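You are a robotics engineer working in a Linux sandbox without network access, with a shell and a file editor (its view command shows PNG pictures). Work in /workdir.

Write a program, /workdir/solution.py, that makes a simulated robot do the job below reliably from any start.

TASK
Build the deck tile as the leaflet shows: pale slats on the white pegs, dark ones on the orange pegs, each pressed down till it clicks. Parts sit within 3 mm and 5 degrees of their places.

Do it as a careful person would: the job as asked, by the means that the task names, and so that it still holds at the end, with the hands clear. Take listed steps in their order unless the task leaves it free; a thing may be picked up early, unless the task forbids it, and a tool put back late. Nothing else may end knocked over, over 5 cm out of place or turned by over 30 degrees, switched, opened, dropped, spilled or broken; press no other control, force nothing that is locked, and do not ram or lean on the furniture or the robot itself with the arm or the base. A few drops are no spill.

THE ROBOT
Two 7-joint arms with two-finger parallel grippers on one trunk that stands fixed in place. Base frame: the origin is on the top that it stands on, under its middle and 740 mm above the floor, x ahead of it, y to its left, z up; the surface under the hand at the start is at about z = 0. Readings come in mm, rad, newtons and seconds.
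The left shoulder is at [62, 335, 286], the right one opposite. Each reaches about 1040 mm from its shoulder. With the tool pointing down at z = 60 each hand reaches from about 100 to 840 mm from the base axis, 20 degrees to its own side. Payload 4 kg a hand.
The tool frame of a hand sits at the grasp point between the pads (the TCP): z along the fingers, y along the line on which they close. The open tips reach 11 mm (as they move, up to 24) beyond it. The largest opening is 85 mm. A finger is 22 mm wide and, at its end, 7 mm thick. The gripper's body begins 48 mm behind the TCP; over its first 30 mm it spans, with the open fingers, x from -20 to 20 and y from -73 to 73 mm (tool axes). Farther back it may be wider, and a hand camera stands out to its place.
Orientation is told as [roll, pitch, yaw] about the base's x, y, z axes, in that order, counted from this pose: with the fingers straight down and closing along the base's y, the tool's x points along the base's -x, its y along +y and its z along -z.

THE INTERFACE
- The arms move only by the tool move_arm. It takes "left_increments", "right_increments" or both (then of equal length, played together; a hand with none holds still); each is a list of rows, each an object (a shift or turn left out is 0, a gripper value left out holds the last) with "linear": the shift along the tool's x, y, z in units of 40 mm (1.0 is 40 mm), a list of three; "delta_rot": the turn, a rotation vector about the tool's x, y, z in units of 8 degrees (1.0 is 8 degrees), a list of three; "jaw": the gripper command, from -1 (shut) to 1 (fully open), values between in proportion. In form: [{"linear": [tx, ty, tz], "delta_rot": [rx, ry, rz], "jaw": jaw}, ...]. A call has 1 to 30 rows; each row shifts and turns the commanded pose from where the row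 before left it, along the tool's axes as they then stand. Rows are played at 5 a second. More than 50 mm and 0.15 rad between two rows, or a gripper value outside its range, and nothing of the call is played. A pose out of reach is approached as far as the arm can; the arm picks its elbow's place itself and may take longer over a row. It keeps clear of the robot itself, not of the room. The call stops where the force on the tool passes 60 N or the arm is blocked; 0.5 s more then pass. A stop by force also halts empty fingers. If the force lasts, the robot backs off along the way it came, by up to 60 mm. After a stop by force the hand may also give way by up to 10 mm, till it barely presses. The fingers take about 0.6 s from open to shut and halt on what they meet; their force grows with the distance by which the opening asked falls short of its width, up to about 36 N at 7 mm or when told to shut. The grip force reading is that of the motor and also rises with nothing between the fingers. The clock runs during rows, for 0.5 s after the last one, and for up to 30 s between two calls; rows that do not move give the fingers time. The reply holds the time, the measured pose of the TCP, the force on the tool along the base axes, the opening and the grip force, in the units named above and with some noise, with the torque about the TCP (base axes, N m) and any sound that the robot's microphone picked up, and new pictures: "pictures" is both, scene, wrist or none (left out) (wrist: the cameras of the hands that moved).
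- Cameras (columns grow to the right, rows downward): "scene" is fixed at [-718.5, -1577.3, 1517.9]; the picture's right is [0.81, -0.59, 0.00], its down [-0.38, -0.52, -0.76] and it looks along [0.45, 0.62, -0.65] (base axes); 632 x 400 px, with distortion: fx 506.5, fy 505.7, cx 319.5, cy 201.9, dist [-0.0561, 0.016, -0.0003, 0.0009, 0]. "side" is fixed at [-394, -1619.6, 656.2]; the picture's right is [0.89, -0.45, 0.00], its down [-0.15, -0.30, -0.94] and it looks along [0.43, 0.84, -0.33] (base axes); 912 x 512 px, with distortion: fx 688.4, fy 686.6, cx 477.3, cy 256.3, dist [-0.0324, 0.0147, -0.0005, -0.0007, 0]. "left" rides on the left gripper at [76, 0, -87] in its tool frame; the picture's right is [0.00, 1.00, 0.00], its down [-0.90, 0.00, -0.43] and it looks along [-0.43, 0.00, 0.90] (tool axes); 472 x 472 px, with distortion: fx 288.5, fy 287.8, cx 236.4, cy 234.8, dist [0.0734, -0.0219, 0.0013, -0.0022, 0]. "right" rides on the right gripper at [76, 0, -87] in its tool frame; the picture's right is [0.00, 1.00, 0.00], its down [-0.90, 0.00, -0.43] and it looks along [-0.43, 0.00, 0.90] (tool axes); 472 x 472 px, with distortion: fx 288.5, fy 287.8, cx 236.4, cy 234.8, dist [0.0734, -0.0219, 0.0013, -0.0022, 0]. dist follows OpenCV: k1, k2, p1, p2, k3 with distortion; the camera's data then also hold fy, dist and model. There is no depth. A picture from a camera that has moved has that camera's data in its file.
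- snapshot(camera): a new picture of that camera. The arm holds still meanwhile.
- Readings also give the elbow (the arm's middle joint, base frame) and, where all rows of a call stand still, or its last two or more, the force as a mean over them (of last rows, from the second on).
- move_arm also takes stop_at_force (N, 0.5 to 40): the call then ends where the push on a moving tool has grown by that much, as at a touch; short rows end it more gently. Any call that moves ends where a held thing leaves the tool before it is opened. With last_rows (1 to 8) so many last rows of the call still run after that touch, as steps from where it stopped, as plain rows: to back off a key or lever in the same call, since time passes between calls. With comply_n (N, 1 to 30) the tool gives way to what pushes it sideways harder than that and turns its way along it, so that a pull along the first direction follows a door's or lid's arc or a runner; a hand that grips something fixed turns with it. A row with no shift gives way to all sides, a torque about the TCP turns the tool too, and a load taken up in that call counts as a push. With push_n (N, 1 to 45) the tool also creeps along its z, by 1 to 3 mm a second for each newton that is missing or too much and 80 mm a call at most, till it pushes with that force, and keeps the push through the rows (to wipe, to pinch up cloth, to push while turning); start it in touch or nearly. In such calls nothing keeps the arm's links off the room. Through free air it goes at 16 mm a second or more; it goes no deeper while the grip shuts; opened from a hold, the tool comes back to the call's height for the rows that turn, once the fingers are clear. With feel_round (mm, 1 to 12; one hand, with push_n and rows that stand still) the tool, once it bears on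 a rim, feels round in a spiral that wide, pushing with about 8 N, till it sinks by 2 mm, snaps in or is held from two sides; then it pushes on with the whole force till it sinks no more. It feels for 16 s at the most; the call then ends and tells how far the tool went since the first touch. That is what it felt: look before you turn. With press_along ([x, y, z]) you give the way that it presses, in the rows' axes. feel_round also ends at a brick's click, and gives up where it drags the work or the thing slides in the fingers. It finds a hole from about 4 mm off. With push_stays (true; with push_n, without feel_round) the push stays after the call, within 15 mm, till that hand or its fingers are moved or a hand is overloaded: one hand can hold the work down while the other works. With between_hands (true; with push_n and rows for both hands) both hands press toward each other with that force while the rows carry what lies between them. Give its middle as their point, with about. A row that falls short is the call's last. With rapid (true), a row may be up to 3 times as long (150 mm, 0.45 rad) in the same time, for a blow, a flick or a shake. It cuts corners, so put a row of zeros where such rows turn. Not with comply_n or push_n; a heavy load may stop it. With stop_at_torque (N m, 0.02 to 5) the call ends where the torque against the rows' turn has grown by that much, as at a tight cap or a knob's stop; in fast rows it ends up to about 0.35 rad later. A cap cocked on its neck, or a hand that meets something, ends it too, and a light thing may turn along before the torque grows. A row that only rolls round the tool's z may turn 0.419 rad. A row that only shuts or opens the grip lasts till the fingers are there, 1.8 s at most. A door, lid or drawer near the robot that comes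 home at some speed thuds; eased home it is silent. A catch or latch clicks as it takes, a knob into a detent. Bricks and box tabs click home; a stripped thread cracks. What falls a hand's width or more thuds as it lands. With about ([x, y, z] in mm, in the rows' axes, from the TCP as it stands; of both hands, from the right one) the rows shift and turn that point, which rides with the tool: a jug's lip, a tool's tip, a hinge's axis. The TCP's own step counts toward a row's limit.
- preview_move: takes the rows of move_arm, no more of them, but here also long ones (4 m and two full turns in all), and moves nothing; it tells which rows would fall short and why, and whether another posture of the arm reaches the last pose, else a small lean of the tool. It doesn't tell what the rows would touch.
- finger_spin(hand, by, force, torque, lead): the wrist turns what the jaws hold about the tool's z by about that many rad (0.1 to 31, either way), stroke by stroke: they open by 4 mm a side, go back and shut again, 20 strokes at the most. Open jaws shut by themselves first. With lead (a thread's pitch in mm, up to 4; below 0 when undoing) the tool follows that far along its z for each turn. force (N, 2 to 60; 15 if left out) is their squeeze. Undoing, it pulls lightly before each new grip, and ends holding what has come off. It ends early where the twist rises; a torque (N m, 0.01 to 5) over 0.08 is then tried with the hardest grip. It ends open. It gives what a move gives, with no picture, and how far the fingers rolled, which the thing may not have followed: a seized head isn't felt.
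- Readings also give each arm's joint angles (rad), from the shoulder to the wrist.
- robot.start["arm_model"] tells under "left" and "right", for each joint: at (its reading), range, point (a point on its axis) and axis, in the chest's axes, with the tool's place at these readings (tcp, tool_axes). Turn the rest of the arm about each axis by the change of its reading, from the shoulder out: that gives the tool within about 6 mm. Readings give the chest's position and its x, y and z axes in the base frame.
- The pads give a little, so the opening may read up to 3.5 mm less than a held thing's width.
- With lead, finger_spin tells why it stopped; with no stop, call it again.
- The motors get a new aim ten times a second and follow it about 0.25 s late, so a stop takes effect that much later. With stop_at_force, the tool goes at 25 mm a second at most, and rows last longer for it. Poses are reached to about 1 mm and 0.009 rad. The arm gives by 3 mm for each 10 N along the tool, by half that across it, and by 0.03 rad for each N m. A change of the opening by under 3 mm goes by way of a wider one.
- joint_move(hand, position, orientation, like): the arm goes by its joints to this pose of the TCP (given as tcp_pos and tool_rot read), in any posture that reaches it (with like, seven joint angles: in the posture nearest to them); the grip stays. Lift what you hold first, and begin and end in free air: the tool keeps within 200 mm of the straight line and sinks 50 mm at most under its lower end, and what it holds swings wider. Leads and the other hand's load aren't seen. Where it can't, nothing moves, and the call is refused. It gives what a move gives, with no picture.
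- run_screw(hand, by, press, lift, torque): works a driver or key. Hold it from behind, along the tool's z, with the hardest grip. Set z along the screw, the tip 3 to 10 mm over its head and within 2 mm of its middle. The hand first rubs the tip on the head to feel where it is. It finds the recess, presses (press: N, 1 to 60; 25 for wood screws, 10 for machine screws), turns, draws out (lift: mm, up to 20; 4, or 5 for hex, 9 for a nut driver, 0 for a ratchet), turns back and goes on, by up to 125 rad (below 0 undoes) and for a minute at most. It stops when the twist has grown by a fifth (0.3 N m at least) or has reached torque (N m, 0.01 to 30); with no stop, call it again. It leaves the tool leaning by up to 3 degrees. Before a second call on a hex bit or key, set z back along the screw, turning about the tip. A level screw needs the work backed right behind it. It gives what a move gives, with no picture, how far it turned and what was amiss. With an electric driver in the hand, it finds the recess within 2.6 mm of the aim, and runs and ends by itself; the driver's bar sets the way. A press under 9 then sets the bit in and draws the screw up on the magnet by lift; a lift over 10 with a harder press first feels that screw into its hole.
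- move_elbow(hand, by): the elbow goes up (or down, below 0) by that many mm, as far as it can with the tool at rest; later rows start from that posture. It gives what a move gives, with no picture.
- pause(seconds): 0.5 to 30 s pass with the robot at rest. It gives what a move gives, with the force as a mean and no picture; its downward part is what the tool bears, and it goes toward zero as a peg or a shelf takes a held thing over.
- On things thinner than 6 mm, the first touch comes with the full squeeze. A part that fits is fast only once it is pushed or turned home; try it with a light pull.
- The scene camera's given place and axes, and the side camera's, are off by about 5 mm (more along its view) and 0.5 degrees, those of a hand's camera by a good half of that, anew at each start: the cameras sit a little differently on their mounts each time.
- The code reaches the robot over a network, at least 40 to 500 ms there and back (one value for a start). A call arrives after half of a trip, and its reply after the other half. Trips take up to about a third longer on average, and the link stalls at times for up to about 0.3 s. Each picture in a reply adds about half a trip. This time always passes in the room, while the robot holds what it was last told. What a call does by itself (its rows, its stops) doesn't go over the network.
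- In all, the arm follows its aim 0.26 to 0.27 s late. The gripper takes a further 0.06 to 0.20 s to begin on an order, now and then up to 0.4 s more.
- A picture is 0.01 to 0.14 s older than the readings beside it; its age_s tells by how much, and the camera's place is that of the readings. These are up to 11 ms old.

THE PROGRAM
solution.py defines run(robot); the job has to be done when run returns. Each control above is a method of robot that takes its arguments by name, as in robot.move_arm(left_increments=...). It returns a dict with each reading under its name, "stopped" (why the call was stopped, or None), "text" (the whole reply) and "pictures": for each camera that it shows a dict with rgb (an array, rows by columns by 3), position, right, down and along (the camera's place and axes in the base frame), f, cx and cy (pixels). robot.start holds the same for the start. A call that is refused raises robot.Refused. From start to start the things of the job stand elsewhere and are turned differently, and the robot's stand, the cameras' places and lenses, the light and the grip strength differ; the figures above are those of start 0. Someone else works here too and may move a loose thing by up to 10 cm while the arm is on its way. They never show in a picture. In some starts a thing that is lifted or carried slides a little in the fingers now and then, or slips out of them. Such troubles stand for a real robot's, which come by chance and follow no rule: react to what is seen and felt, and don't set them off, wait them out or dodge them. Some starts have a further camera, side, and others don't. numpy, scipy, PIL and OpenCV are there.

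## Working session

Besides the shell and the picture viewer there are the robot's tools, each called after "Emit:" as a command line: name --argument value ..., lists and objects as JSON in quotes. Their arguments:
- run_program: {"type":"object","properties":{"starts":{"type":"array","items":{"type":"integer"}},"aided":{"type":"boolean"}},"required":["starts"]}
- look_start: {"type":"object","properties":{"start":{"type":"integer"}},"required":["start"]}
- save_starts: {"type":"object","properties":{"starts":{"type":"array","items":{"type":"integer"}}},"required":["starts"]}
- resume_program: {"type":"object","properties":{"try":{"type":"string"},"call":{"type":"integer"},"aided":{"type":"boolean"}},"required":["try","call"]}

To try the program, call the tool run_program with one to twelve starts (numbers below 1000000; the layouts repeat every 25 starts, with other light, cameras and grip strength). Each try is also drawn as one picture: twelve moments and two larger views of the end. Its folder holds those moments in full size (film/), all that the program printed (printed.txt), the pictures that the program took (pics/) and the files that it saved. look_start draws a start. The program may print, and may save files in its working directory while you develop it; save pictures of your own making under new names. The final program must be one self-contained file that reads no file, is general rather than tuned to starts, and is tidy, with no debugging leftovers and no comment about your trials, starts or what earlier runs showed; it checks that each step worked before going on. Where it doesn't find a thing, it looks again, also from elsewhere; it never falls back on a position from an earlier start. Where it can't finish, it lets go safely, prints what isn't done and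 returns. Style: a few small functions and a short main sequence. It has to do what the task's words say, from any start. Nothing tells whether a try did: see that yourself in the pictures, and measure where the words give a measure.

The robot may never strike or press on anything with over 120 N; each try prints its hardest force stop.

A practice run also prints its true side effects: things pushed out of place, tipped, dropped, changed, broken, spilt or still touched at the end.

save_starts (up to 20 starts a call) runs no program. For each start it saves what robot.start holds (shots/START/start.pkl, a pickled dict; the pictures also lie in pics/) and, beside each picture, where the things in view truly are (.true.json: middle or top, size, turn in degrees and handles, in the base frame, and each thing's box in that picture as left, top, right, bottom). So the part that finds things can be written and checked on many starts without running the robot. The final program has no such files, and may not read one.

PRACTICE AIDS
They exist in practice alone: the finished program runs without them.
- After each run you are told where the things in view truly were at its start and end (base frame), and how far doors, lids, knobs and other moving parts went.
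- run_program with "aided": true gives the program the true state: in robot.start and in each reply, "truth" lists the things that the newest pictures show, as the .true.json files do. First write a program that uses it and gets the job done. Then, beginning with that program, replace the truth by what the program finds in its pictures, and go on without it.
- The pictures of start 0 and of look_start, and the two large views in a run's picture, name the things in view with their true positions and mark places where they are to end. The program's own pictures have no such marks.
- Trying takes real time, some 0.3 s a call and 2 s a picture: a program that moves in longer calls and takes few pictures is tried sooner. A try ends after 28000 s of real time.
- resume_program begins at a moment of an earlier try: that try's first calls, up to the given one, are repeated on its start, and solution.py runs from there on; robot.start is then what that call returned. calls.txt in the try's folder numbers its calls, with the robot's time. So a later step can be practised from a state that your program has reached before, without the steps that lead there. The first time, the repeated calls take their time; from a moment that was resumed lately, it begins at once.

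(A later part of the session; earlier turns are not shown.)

View /workdir/a.png

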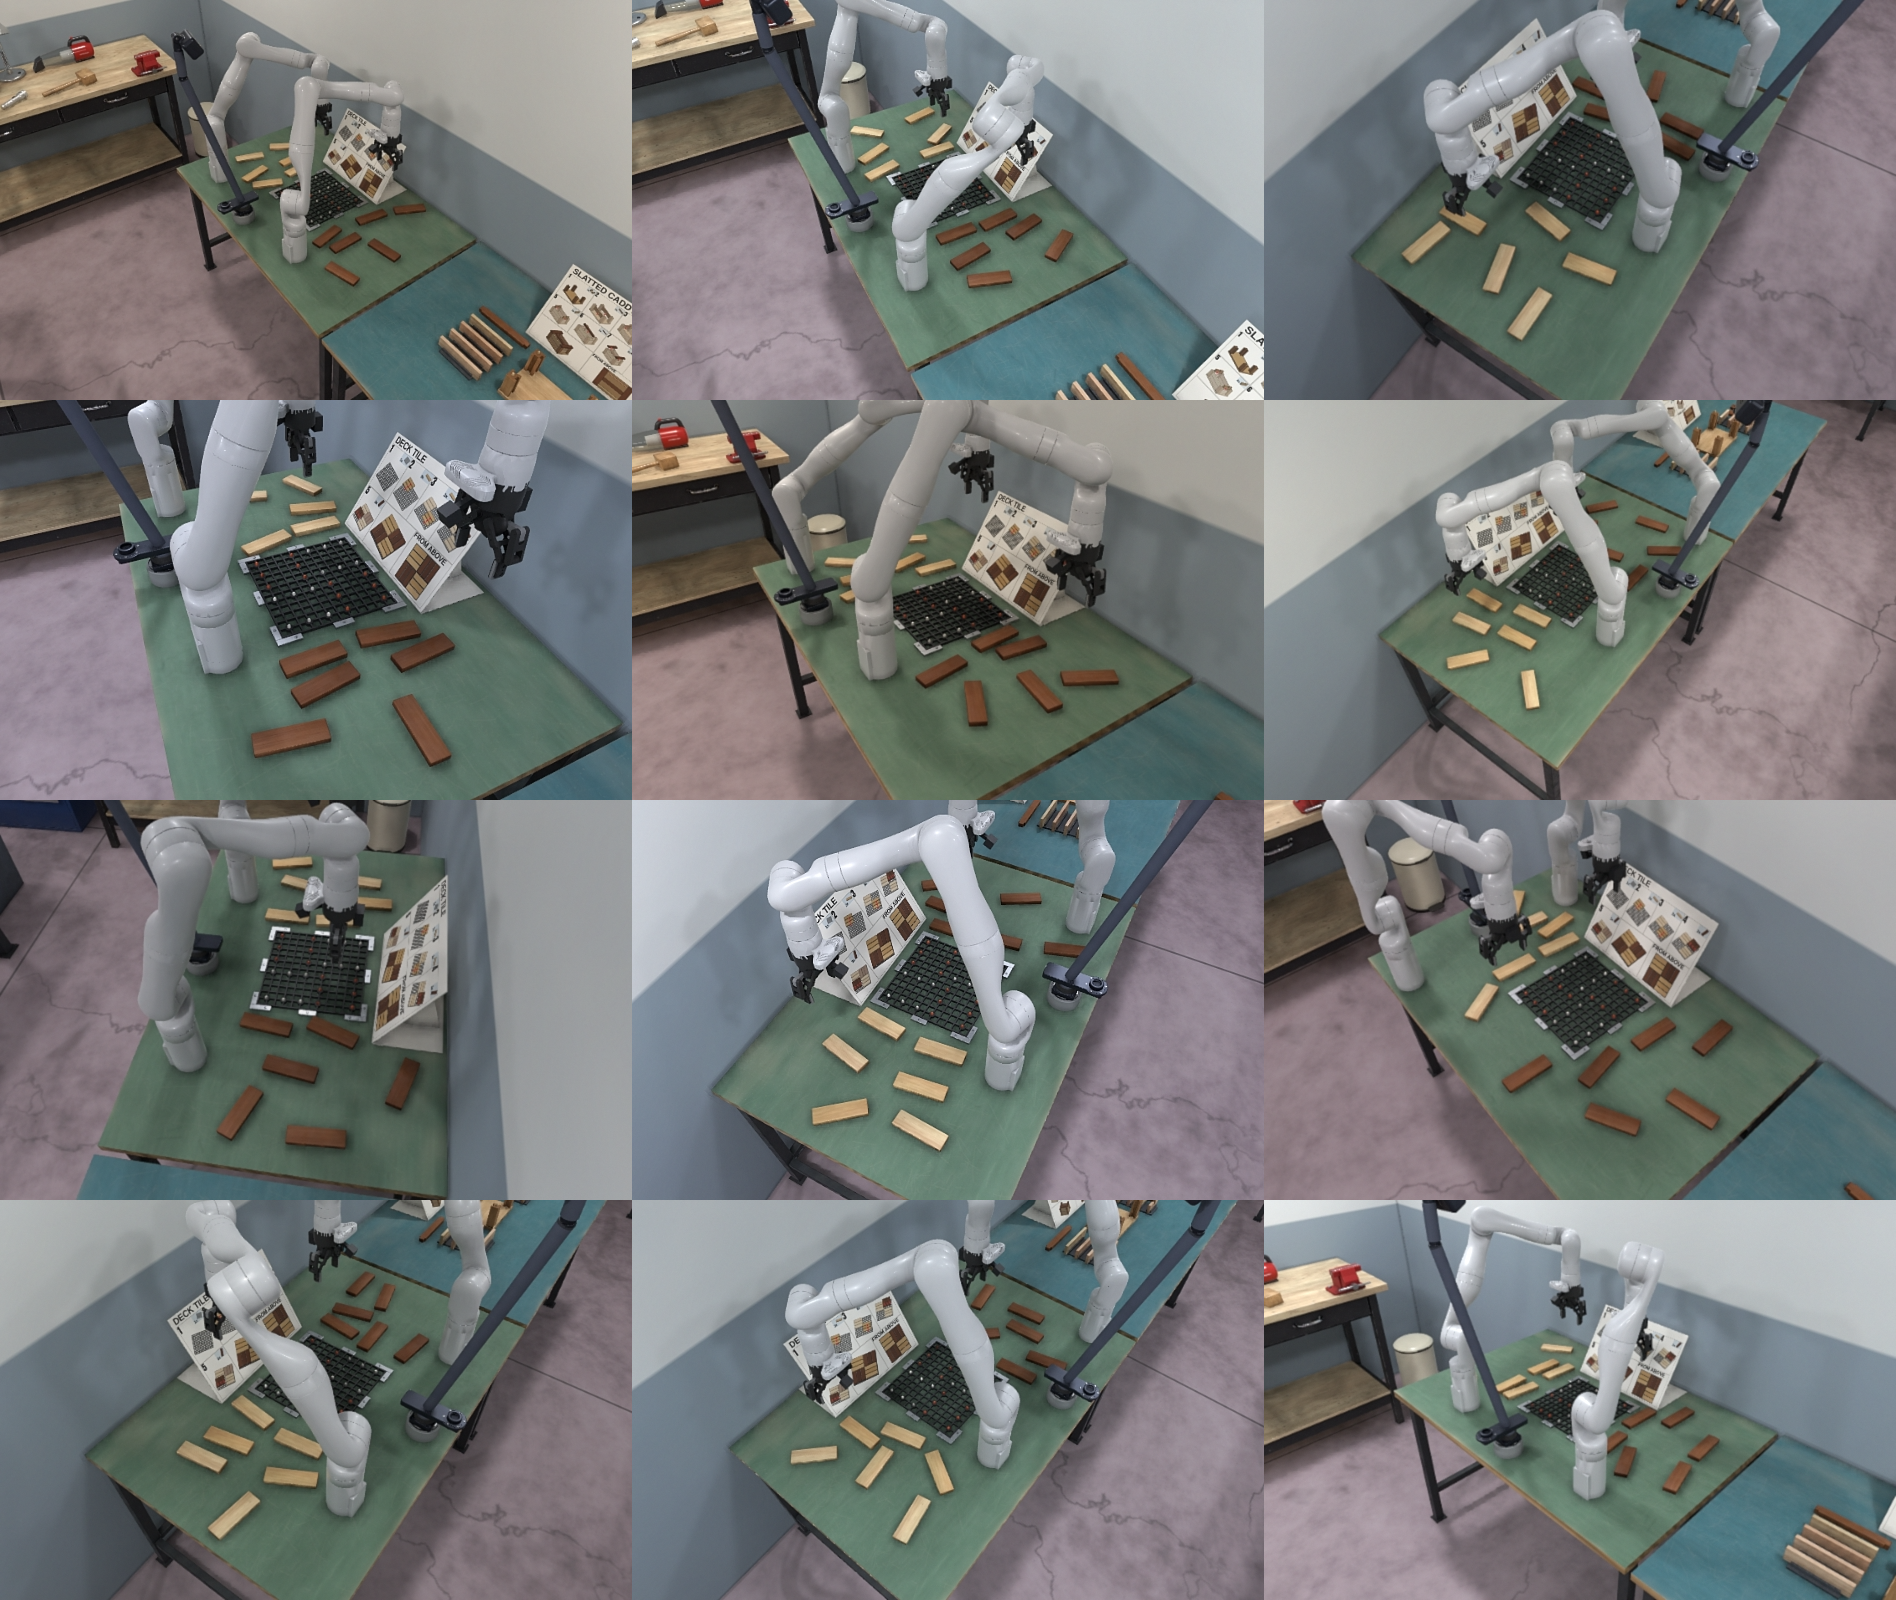

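View /workdir/b.png

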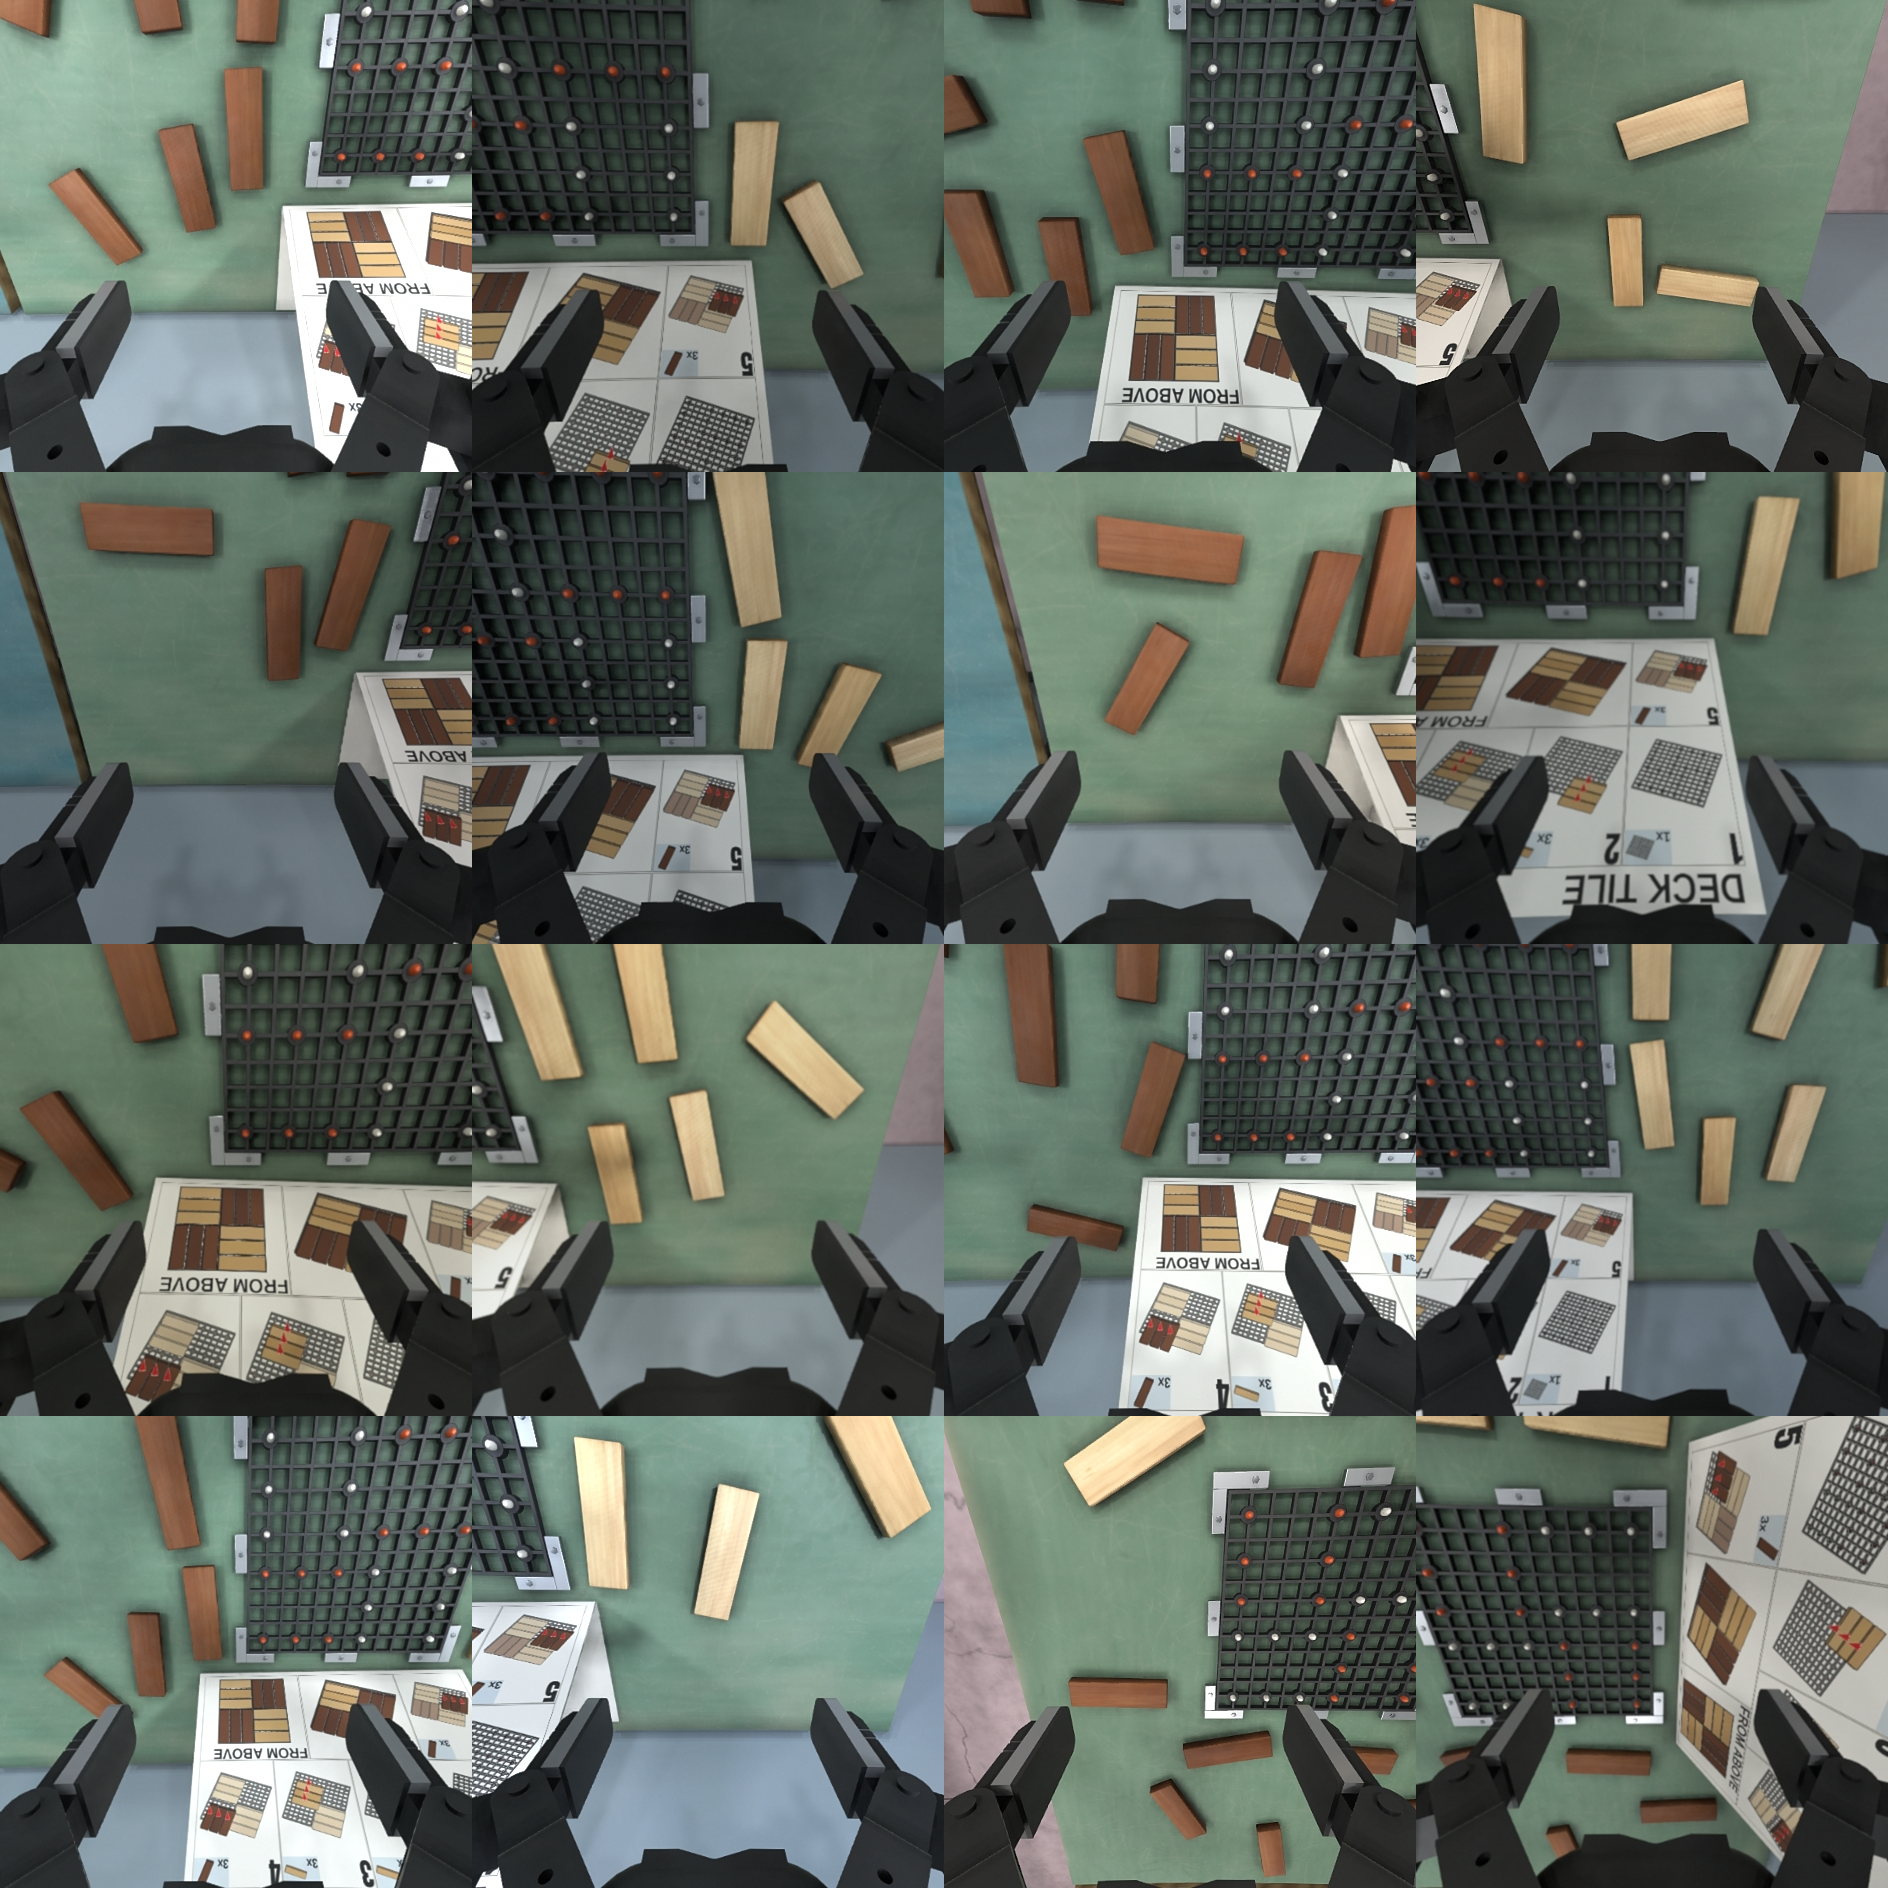

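```bash
cd /workdir; cat > lib0.py <<'E'
import numpy as np, cv2, pickle
from scipy.spatial.transform import Rotation as Rot
DOWN=np.diag([-1.,1,-1])
def orient(yaw,pitch=0,roll=0): return Rot.from_euler('xyz',[roll,pitch,yaw]).as_matrix()@DOWN
LOG=[]
class Arm:
    def __init__(s,robot,h):
        s.r=robot;s.h=h;s.read(robot.start);s.cp,s.cR=s.p.copy(),s.R.copy()
    def read(s,r):
        s.last=r;h=s.h
        s.p=np.array(r[h+'_tcp_pos']);s.R=Rot.from_euler('xyz',r[h+'_tool_rot']).as_matrix()@DOWN
    def sync(s): s.cp,s.cR=s.p.copy(),s.R.copy()
    def go(s,p=None,R=None,jaw=None,step=40,hold=0,tag='',**k):
        p=s.cp if p is None else np.array(p,float);R=s.cR if R is None else R
        rv=Rot.from_matrix(s.cR.T@R).as_rotvec();d=p-s.cp
        n=int(max(1,np.ceil(np.linalg.norm(d)/step),np.ceil(np.linalg.norm(rv)/.14)))
        rows=[];Rc=s.cR
        for i in range(n):
            row={'linear':list(Rc.T@d/n/40),'delta_rot':list(rv/n/np.radians(8))}
            if jaw is not None: row['jaw']=jaw
            rows.append(row);Rc=Rc@Rot.from_rotvec(rv/n).as_matrix()
        rows+=[{'linear':[0,0,0]}]*hold
        while len(rows)>30:
            s.r.move_arm(**{s.h+'_increments':rows[:30]});rows=rows[30:]
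        r=s.r.move_arm(**{s.h+'_increments':rows},**k)
        s.cp,s.cR=p,R;s.read(r);h=s.h
        print(tag,h,'t',r['clock'],'cmd',p.round(1),'err',(s.p-p).round(1),Rot.from_matrix(s.R@R.T).as_rotvec().round(3),'F',r[h+'_wrist_force'],r[h+'_ft_torque'],'gap',r[h+'_finger_gap'],r[h+'_grasp_force'],r['stopped'],r.get('sound'))
        LOG.append((tag,h,r))
        return r
def save(): pickle.dump(LOG,open('log.pkl','wb'))
E
cat lib0.py - > solution.py <<'E'
def run(robot):
    L=Arm(robot,'left');R=Arm(robot,'right')
    r=L.go([400,-73,300],orient(0,-0.5),pictures='wrist',tag='leaf');print(r['text']);print(r.keys())
    L.go([470,20,280],orient(0,-0.7),pictures='wrist',tag='leaf')
    L.go([470,-170,280],orient(0,-0.7),pictures='wrist',tag='leaf')
    for p,y in (([400,-85,250],0),([350,-40,200],1.57),([370,-85,120],0),([350,-120,200],-1.57),([350,-85,100],-1.0),([350,-85,50],0)):
        r=L.go(p,orient(y),pictures='wrist',hold=2,tag='grid');print(r['left_joint angles'])
    L.go([300,-85,60],orient(0,-0.7),pictures='wrist',hold=2,tag='peg')
    L.go([350,200,200],orient(0),jaw=-1,pictures='wrist',tag='shut')
    print(robot.preview_move(left_increments=[{'linear':[-20,0,0]}]))
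    print(robot.snapshot(camera='left')['text'])
    y=np.radians(-9)
    R.go([459,-339,100],orient(y),jaw=.4,pictures='wrist',tag='over')
    R.go([459,-339,28],step=15,pictures='wrist',hold=2,tag='down')
    R.go(jaw=-1,pictures='wrist',hold=2,tag='grip')
    R.go([459,-339,200],pictures='wrist',hold=2,tag='lift')
    R.go([400,-120,280],orient(0,0,1.2),pictures='wrist',hold=2,tag='show')
    L.go([400,20,260],orient(0,0,-1.5),jaw=1,pictures='both',hold=2,tag='see')
    L.go([350,200,250],orient(0))
    R.go([459,-339,200],orient(y))
    R.go([459,-339,40])
    r=R.go([459,-339,15],step=3,stop_at_force=5,tag='touch');print(r['text'])
    r=R.go(hold=3,tag='still');print(r['text'])
    R.go(jaw=.5,hold=3,tag='open')
    R.sync()
    R.go([459,-339,80],tag='up')
    R.go([500,-450,40],jaw=-1,hold=3,tag='shut')
    for j in(-1,0.0,.3,1):
        R.sync()
        R.go([500,-450,35],jaw=j,hold=4,tag='j%s'%j)
        R.go([500,-450,5],step=1.5,stop_at_force=3,tag='table')
        R.go(hold=3,tag='still')
    R.sync();R.go([500,-450,150])
    save()
E
```

```text
(no output)
```

Emit:
run_program --starts '[0]' --aided true

```text
start 0: the program ran to its end; ended at 80 s after 40 calls; force stops 0; side effects: none; picture: runs/003_start0/film.png
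truly, at the start (base frame, mm): pale tile slat middle [209.0, 140.0, 8.0], turned 155.0 degrees; pale tile slat middle [201.0, 244.0, 8.0], turned 13.0 degrees; pale tile slat middle [250.0, 384.0, 8.0], turned 162.0 degrees; pale tile slat middle [397.0, 152.0, 8.0], turned 5.0 degrees; pale tile slat middle [421.0, 240.0, 8.0], turned 3.0 degrees; pale tile slat middle [445.0, 368.0, 8.0], turned -31.0 degrees; dark tile slat middle [226.0, -324.0, 8.0], turned -78.0 degrees; dark tile slat middle [265.0, -400.0, 8.0], turned -89.0 degrees; dark tile slat middle [148.0, -529.0, 8.0], turned 15.0 degrees; dark tile slat middle [459.0, -339.0, 8.0], turned 81.0 degrees; dark tile slat middle [368.0, -528.0, 8.0], turned 10.0 degrees; dark tile slat middle [635.0, -400.0, 8.0], turned 63.0 degrees; leaflet middle [634.0, -73.0, 133.0], turned -90.0 degrees; tile grid middle [350.0, -85.0, 9.0], turned -90.0 degrees
truly, at the end (base frame, mm): pale tile slat middle [209.0, 140.0, 8.0], turned 155.0 degrees; pale tile slat middle [201.0, 244.0, 8.0], turned 13.0 degrees; pale tile slat middle [250.0, 384.0, 8.0], turned 162.0 degrees; pale tile slat middle [397.0, 152.0, 8.0], turned 5.0 degrees; pale tile slat middle [421.0, 240.0, 8.0], turned 3.0 degrees; pale tile slat middle [445.0, 368.0, 8.0], turned -31.0 degrees; dark tile slat middle [226.0, -324.0, 8.0], turned -78.0 degrees; dark tile slat middle [265.0, -400.0, 8.0], turned -89.0 degrees; dark tile slat middle [148.0, -529.0, 8.0], turned 15.0 degrees; dark tile slat middle [459.0, -338.0, 8.0], turned 81.0 degrees; dark tile slat middle [368.0, -528.0, 8.0], turned 10.0 degrees; dark tile slat middle [635.0, -400.0, 8.0], turned 63.0 degrees; tile grid middle [350.0, -85.0, 9.0], turned -90.0 degrees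; leaflet middle [634.0, -73.0, 133.0], turned -90.0 degrees
    0.003] F [-0.4, 1.4, -0.3] [0.0, -0.03, 0.0] gap 0.0 28.7 None None
j-1 right t 56.0 cmd [ 500. -450.   35.] err [-0.3 -0.2 -0.1] [0. 0. 0.] F [0.1, -1.1, 0.6] [0.0, 0.01, 0.0] gap 0.0 29.2 None None
table right t 58.5 cmd [ 500. -450.    5.] err [ 0.3 -0.7 18.9] [0. 0. 0.] F [-0.5, -0.1, 0.0] [0.01, 0.03, 0.0] gap 0.0 28.7 stopped in row 10 (right hand): the force on the tool changed by as much as was asked; the commanded pose now lies on the row's line, as far along as the tool got None
still right t 59.9 cmd [ 500. -450.    5.] err [ 0.4 -0.7 18.9] [0. 0. 0.] F [-0.9, -0.2, 1.1] [0.02, -0.04, 0.02] gap 0.0 28.5 None None
j0.0 right t 61.5 cmd [ 500. -450.   35.] err [-1.3  0.7 -0.2] [ 0.     0.    -0.002] F [0.1, 0.2, 0.0] [0.0, 0.01, 0.01] gap 42.2 0.1 None None
table right t 64.2 cmd [ 500. -450.    5.] err [-0.2  0.6 17.1] [ 0.     0.    -0.002] F [-1.4, 1.0, 0.5] [0.0, 0.04, -0.03] gap 42.2 0.1 stopped in row 11 (right hand): the force on the tool changed by as much as was asked; the commanded pose now lies on the row's line, as far along as the tool got None
still right t 65.5 cmd [ 500. -450.    5.] err [ 0.   0.6 17.1] [ 0.     0.    -0.002] F [0.5, 0.1, 0.3] [-0.02, -0.04, -0.02] gap 42.2 0.1 None None
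j0.3 right t 67.1 cmd [ 500. -450.   35.] err [-1.  -0.1 -0.2] [0. 0. 0.] F [0.3, 0.7, 0.5] [0.0, 0.04, 0.02] gap 55.2 0.0 None None
table right t 70.2 cmd [ 500. -450.    5.] err [-0.2  0.6 15. ] [0. 0. 0.] F [0.8, 0.4, 0.7] [0.04, 0.02, 0.01] gap 55.2 0.1 stopped in row 13 (right hand): the force on the tool changed by as much as was asked; the commanded pose now lies on the row's line, as far along as the tool got None
still right t 71.5 cmd [ 500. -450.    5.] err [-0.7 -0.4 15. ] [0. 0. 0.] F [0.1, 0.0, 0.0] [-0.01, 0.05, 0.03] gap 55.2 0.1 None None
j1 right t 73.1 cmd [ 500. -450.   35.] err [ 1.3  0.1 -0.6] [0. 0. 0.] F [0.2, 0.1, 0.8] [0.01, 0.01, 0.02] gap 85.3 0.0 None None
table right t 77.1 cmd [ 500. -450.    5.] err [0.4 0.7 6. ] [0. 0. 0.] F [-0.6, 0.3, 0.4] [-0.04, 0.0, 0.0] gap 85.3 0.1 stopped in row 17 (right hand): the force on the tool changed by as much as was asked; the commanded pose now lies on the row's line, as far along as the tool got None
still right t 78.5 cmd [ 500. -450.    5.] err [0.5 0.6 6. ] [0. 0. 0.] F [0.5, -0.5, 0.2] [-0.02, 0.01, 0.01] gap 85.3 0.1 None None
 right t 79.9 cmd [ 500. -450.  150.] err [-1.5 -0.3  2.1] [-0.    -0.002 -0.   ] F [-0.6, 0.4, 0.4] [-0.05, -0.03, 0.01] gap 85.3 0.0 None None
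```

```bash
cd /workdir/runs/003_start0; ls . pics | head -80 | tr '\n' ' '; head -n 120 printed.txt | cut -c1-330 | grep -v -E '^(left_|right_|chest|clock)' | head -45; head -5 calls.txt | cut -c1-300
cat > /workdir/mont.py <<'E'
import sys,cv2,numpy as np
def mont(ims,cols,out,scale=1):
    h=max(i.shape[0] for i in ims);w=max(i.shape[1] for i in ims)
    ims=[np.pad(i,((0,h-i.shape[0]),(0,w-i.shape[1]),(0,0))) for i in ims]
    while len(ims)%cols: ims.append(np.zeros_like(ims[0]))
    m=np.vstack([np.hstack(ims[i:i+cols]) for i in range(0,len(ims),cols)])
    cv2.imwrite(out,cv2.resize(m,None,fx=scale,fy=scale,interpolation=cv2.INTER_CUBIC if scale>1 else cv2.INTER_AREA)[...,::-1])
if __name__=='__main__':
    ims=[]
    for f in sys.argv[3:]:
        i=cv2.imread(f)[...,::-1].copy();cv2.putText(i,f.split('/')[-1][:-4],(3,15),0,.55,(255,255,0),2);ims.append(i)
    mont(ims,int(sys.argv[1]),'/workdir/a.png',float(sys.argv[2]))
E
cd /workdir; python3 -c "
import pickle,numpy as np
from mont import mont
L=pickle.load(open('runs/003_start0/log.pkl','rb'))
P=[r['pictures'][h]['rgb'] for t,h,r in L if r['pictures']]
mont([p[::-1,::-1] for p in P[:3]],3,'a.png',1.3)
mont(P[3:],4,'b.png')
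print(L[0][2].get('truth'))
" | cut -c1-600
```

```text
.: calls.txt film film.png log.pkl pics printed.txt solution.py  pics: 000_left.json 000_left.png 000_right.json 000_right.png 000_scene.json 000_scene.png 000_side.json 000_side.png 001_left.json 001_left.png 002_left.json 002_left.png 003_left.json 003_left.png 004_left.json 004_left.png 006_left.json 006_left.png 007_left.json 007_left.png 009_left.json 009_left.png 010_left.json 010_left.png 012_left.json 012_left.png 013_left.json 013_left.png 014_left.json 014_left.png 017_left.json 017_left.png 018_right.json 018_right.png 019_right.json 019_right.png 020_right.json 020_right.png 022_right.json 022_right.png 023_right.json 023_right.png 024_left.json 024_left.png 024_scene.json 024_scene.png leaf left t 1.4 cmd [400. -73. 300.] err [-0.1  1.3  0.1] [ 0.003 -0.001  0.001] F [0.3, 0.1, -0.3] [0.0, -0.02, 0.01] gap 85.0 0.1 None None
left joints allow a turn about the tool's z of: [1.396, -5.76]
dict_keys(['stopped', 'text', 'clock', 'left_tcp_pos', 'left_tool_rot', 'left_wrist_force', 'left_ft_torque', 'left_finger_gap', 'left_grasp_force', 'left_joint angles', 'left_elbow', 'right_tcp_pos', 'right_tool_rot', 'right_wrist_force', 'right_ft_torque', 'right_finger_gap', 'right_grasp_force', 'right_joint angles', 'right_e
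leaf left t 2.6 cmd [470.  20. 280.] err [-0.5  3.   0.1] [ 0.002  0.006 -0.001] F [0.1, 0.4, -0.7] [-0.08, -0.01, -0.02] gap 85.0 0.0 None None
leaf left t 4.5 cmd [ 470. -170.  280.] err [-1.7 -1.7  2.3] [ 0.    -0.    -0.005] F [0.0, 0.0, 1.1] [0.02, 0.02, -0.02] gap 85.0 0.0 None None
grid left t 6.5 cmd [400. -85. 250.] err [ 0.4 -1.9  0.3] [-0.002 -0.002 -0.004] F [-0.1, 0.9, 0.5] [-0.01, -0.02, -0.02] gap 85.0 0.1 None None
[0.634, 0.634, -0.471, 1.22, 0.279, 1.347, 2.059]
grid left t 9.9 cmd [350. -40. 200.] err [-0.1 -0.6 -0.5] [ 0.     0.002 -0.001] F [0.0, -0.9, 0.6] [-0.01, 0.02, 0.01] gap 85.0 0.2 None None
[0.82, 0.487, -0.127, 1.585, 0.066, 1.075, 0.609]
grid left t 13.3 cmd [370. -85. 120.] err [-0.8 -0.1  0. ] [-0.002 -0.     0.002] F [1.4, 0.2, 0.6] [-0.03, 0.0, 0.0] gap 85.0 0.1 None None
[0.642, 0.737, -0.487, 1.511, 0.384, 0.99, 1.906]
grid left t 16.8 cmd [ 350. -120.  200.] err [-0.2  0.3  0.4] [-0.002  0.002 -0.002] F [-1.1, 0.0, 0.5] [-0.01, -0.01, 0.0] gap 85.0 0.1 None None
[0.433, 0.988, -1.325, 1.314, 0.946, 1.513, 3.06]
grid left t 18.8 cmd [350. -85. 100.] err [-0.2 -0.1  0.2] [ 0.003 -0.001 -0.   ] F [-0.1, -0.3, 1.1] [-0.01, -0.02, -0.03] gap 85.0 0.0 None None
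[0.379, 1.011, -1.14, 1.559, 0.963, 1.218, 2.443]
grid left t 21.4 cmd [350. -85.  50.] err [0.1 0.9 0.4] [ 0.002 -0.    -0.007] F [-1.1, 0.4, 0.7] [-0.04, -0.01, 0.01] gap 85.0 0.0 None None
[0.464, 0.977, -0.89, 1.604, 0.871, 1.004, 1.508]
peg left t 23.4 cmd [300. -85.  60.] err [ 0.  -0.4  1.4] [-0.002 -0.003 -0.003] F [0.5, -0.2, -0.2] [0.05, 0.01, 0.0] gap 85.0 0.0 None None
shut left t 26.3 cmd [350. 200. 200.] err [1.5 0.5 2.4] [-0.    -0.002 -0.007] F [-0.4, -0.1, -0.3] [-0.02, 0.03, 0.01] gap 0.0 29.0 None None
{'stopped': None, 'text': 'left hand would fall short: row 1 (row 1: joint 4 at its end (1 is at the shoulder); short by 401.0 mm and 0.0 rad; no clear posture reaches the last pose from here)', 'left hand would fall short': 'row 1 (row 1: joint 4 at its end (1 is at the shoulder); short by 401.0 mm and 0.0 rad; no clear posture
taken
over right t 28.2 cmd [ 459. -339.  100.] err [ 0.1 -0.1  0.6] [-0.001  0.004 -0.002] F [-0.6, -2.0, -0.5] [0.07, -0.05, 0.02] gap 59.8 0.1 None None
down right t 30.2 cmd [ 459. -339.   28.] err [ 0.2 -0.7  0.6] [-0.004  0.003  0.   ] F [-0.2, -1.0, 0.0] [-0.01, 0.0, 0.02] gap 59.8 0.0 None None
grip right t 31.8 cmd [ 459. -339.   28.] err [ 0.3 -0.6  0.8] [-0.002  0.002  0.   ] F [0.1, -0.2, 0.9] [-0.05, 0.12, -0.02] gap 44.2 35.6 None None
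lift right t 33.8 cmd [ 459. -339.  200.] err [-0.2  0.5  1.3] [-0.002  0.002  0.   ] F [-0.7, -0.2, -1.3] [-0.02, -0.04, -0.01] gap 44.2 35.5 None None
show right t 36.6 cmd [ 400. -120.  280.] err [ 0.6  0.1 -0.1] [-0.003  0.    -0.005] F [0.3, 0.1, -0.4] [0.05, -0.01, -0.01] gap 44.2 35.5 None None
see left t 39.8 cmd [400.  20. 260.] err [-0.4  0.1  0.4] [-0.001  0.    -0.002] F [0.7, 0.4, 1.0] [0.04, 0.02, 0.01] gap 85.3 0.0 None None
 left t 42.7 cmd [350. 200. 250.] err [-0.8  0.9 -0.3] [-0.007  0.002  0.003] F [0.1, 0.6, 0.1] [0.0, -0.02, 0.01] gap 85.3 0.1 None None
 right t 45.0 cmd [ 459. -339.  200.] err [-0.8 -0.1 -0.4] [ 0.002 -0.002 -0.006] F [0.0, -0.3, -0.8] [-0.01, 0.0, 0.02] gap 44.2 35.9 None None
 right t 46.4 cmd [ 459. -339.   40.] err [-0.6  1.  -0.5] [ 0.002 -0.    -0.006] F [-0.3, -0.8, 0.1] [0.01, -0.02, 0.02] gap 44.2 36.0 None None
touch right t 48.3 cmd [ 459. -339.   15.] err [-0.9  0.4 13.6] [ 0.002 -0.    -0.006] F [0.4, 1.1, -1.1] [0.0, 0.02, -0.01] gap 44.2 35.7 stopped in row 7 (right hand): the force on the tool changed by as much as was asked; the commanded pose now lies on the row's line, as far along as the tool got None
right joints allow a turn about the tool's z of: [0.873, -6.283]
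stopped in row 7 (right hand): the force on the tool changed by as much as was asked; the commanded pose now lies on the row's line, as far along as the tool got
still right t 49.7 cmd [ 459. -339.   15.] err [ 0.4  0.6 13.6] [ 0.002 -0.    -0.006] F [0.5, 0.4, -0.5] [0.01, 0.01, 0.02] gap 44.2 36.0 None None
right joints allow a turn about the tool's z of: [0.873, -6.283]
open right t 51.5 cmd [ 459. -339.   15.] err [ 0.4  0.6 13.6] [ 0.002 -0.    -0.006] F [-0.8, 0.8, 0.2] [0.0, 0.0, 0.02] gap 64.4 0.1 None None
up right t 52.4 cmd [ 459. -339.   80.] err [-0.7 -0.4 -0.2] [ 0.002 -0.002  0.   ] F [-0.4, 1.0, -0.1] [-0.03, 0.03, -0.02] gap 64.4 0.0 None None
shut right t 54.4 cmd [ 500. -450.   40.] err [-0.1 -0.7  0. ] [-0.002  0.     0.003] F [-0.4, 1.4, -0.3] [0.0, -0.03, 0.0] gap 0.0 28.7 None None
j-1 right t 56.0 cmd [ 500. -450.   35.] err [-0.3 -0.2 -0.1] [0. 0. 0.] F [0.1, -1.1, 0.6] [0.0, 0.01, 0.0] gap 0.0 29.2 None None
table right t 58.5 cmd [ 500. -450.    5.] err [ 0.3 -0.7 18.9] [0. 0. 0.] F [-0.5, -0.1, 0.0] [0.01, 0.03, 0.0] gap 0.0 28.7 stopped in row 10 (right hand): the force on the tool changed by as much as was asked; the commanded pose now lies on the row's line, as far along as the tool got None
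still right t 59.9 cmd [ 500. -450.    5.] err [ 0.4 -0.7 18.9] [0. 0. 0.] F [-0.9, -0.2, 1.1] [0.02, -0.04, 0.02] gap 0.0 28.5 None None
j0.0 right t 61.5 cmd [ 500. -450.   35.] err [-1.3  0.7 -0.2] [ 0.     0.    -0.002] F [0.1, 0.2, 0.0] [0.0, 0.01, 0.01] gap 42.2 0.1 None None
table right t 64.2 cmd [ 500. -450.    5.] err [-0.2  0.6 17.1] [ 0.     0.    -0.002] F [-1.4, 1.0, 0.5] [0.0, 0.04, -0.03] gap 42.2 0.1 stopped in row 11 (right hand): the force on the tool changed by as much as was asked; the commanded pose now lies on the row's line, as far along as the tool got None
still right t 65.5 cmd [ 500. -450.    5.] err [ 0.   0.6 17.1] [ 0.     0.    -0.002] F [0.5, 0.1, 0.3] [-0.02, -0.04, -0.02] gap 42.2 0.1 None None
j0.3 right t 67.1 cmd [ 500. -450.   35.] err [-1.  -0.1 -0.2] [0. 0. 0.] F [0.3, 0.7, 0.5] [0.0, 0.04, 0.02] gap 55.2 0.0 None None
1 1.4 s move_arm
2 2.6 s move_arm
3 4.5 s move_arm
4 6.5 s move_arm
5 9.9 s move_arm
[{'name': 'pale tile slat', 'centre': [209.0, 140.0, 8.0], 'size': [144.0, 44.0, 16.0], 'yaw': 155.0, 'tilt': 0, 'foot_top_z': [0.0, 16.0]}, {'name': 'pale tile slat', 'centre': [201.0, 244.0, 8.0], 'size': [144.0, 44.0, 16.0], 'yaw': 13.0, 'tilt': 0, 'foot_top_z': [0.0, 16.0]}, {'name': 'pale tile slat', 'centre': [250.0, 384.0, 8.0], 'size': [144.0, 44.0, 16.0], 'yaw': 162.0, 'tilt': 0, 'foot_top_z': [0.0, 16.0]}, {'name': 'pale tile slat', 'centre': [397.0, 152.0, 8.0], 'size': [144.0, 44.0, 16.0], 'yaw': 5.0, 'tilt': 0, 'foot_top_z': [0.0, 16.0]}, {'name': 'pale tile slat', 'centre': [421.
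```

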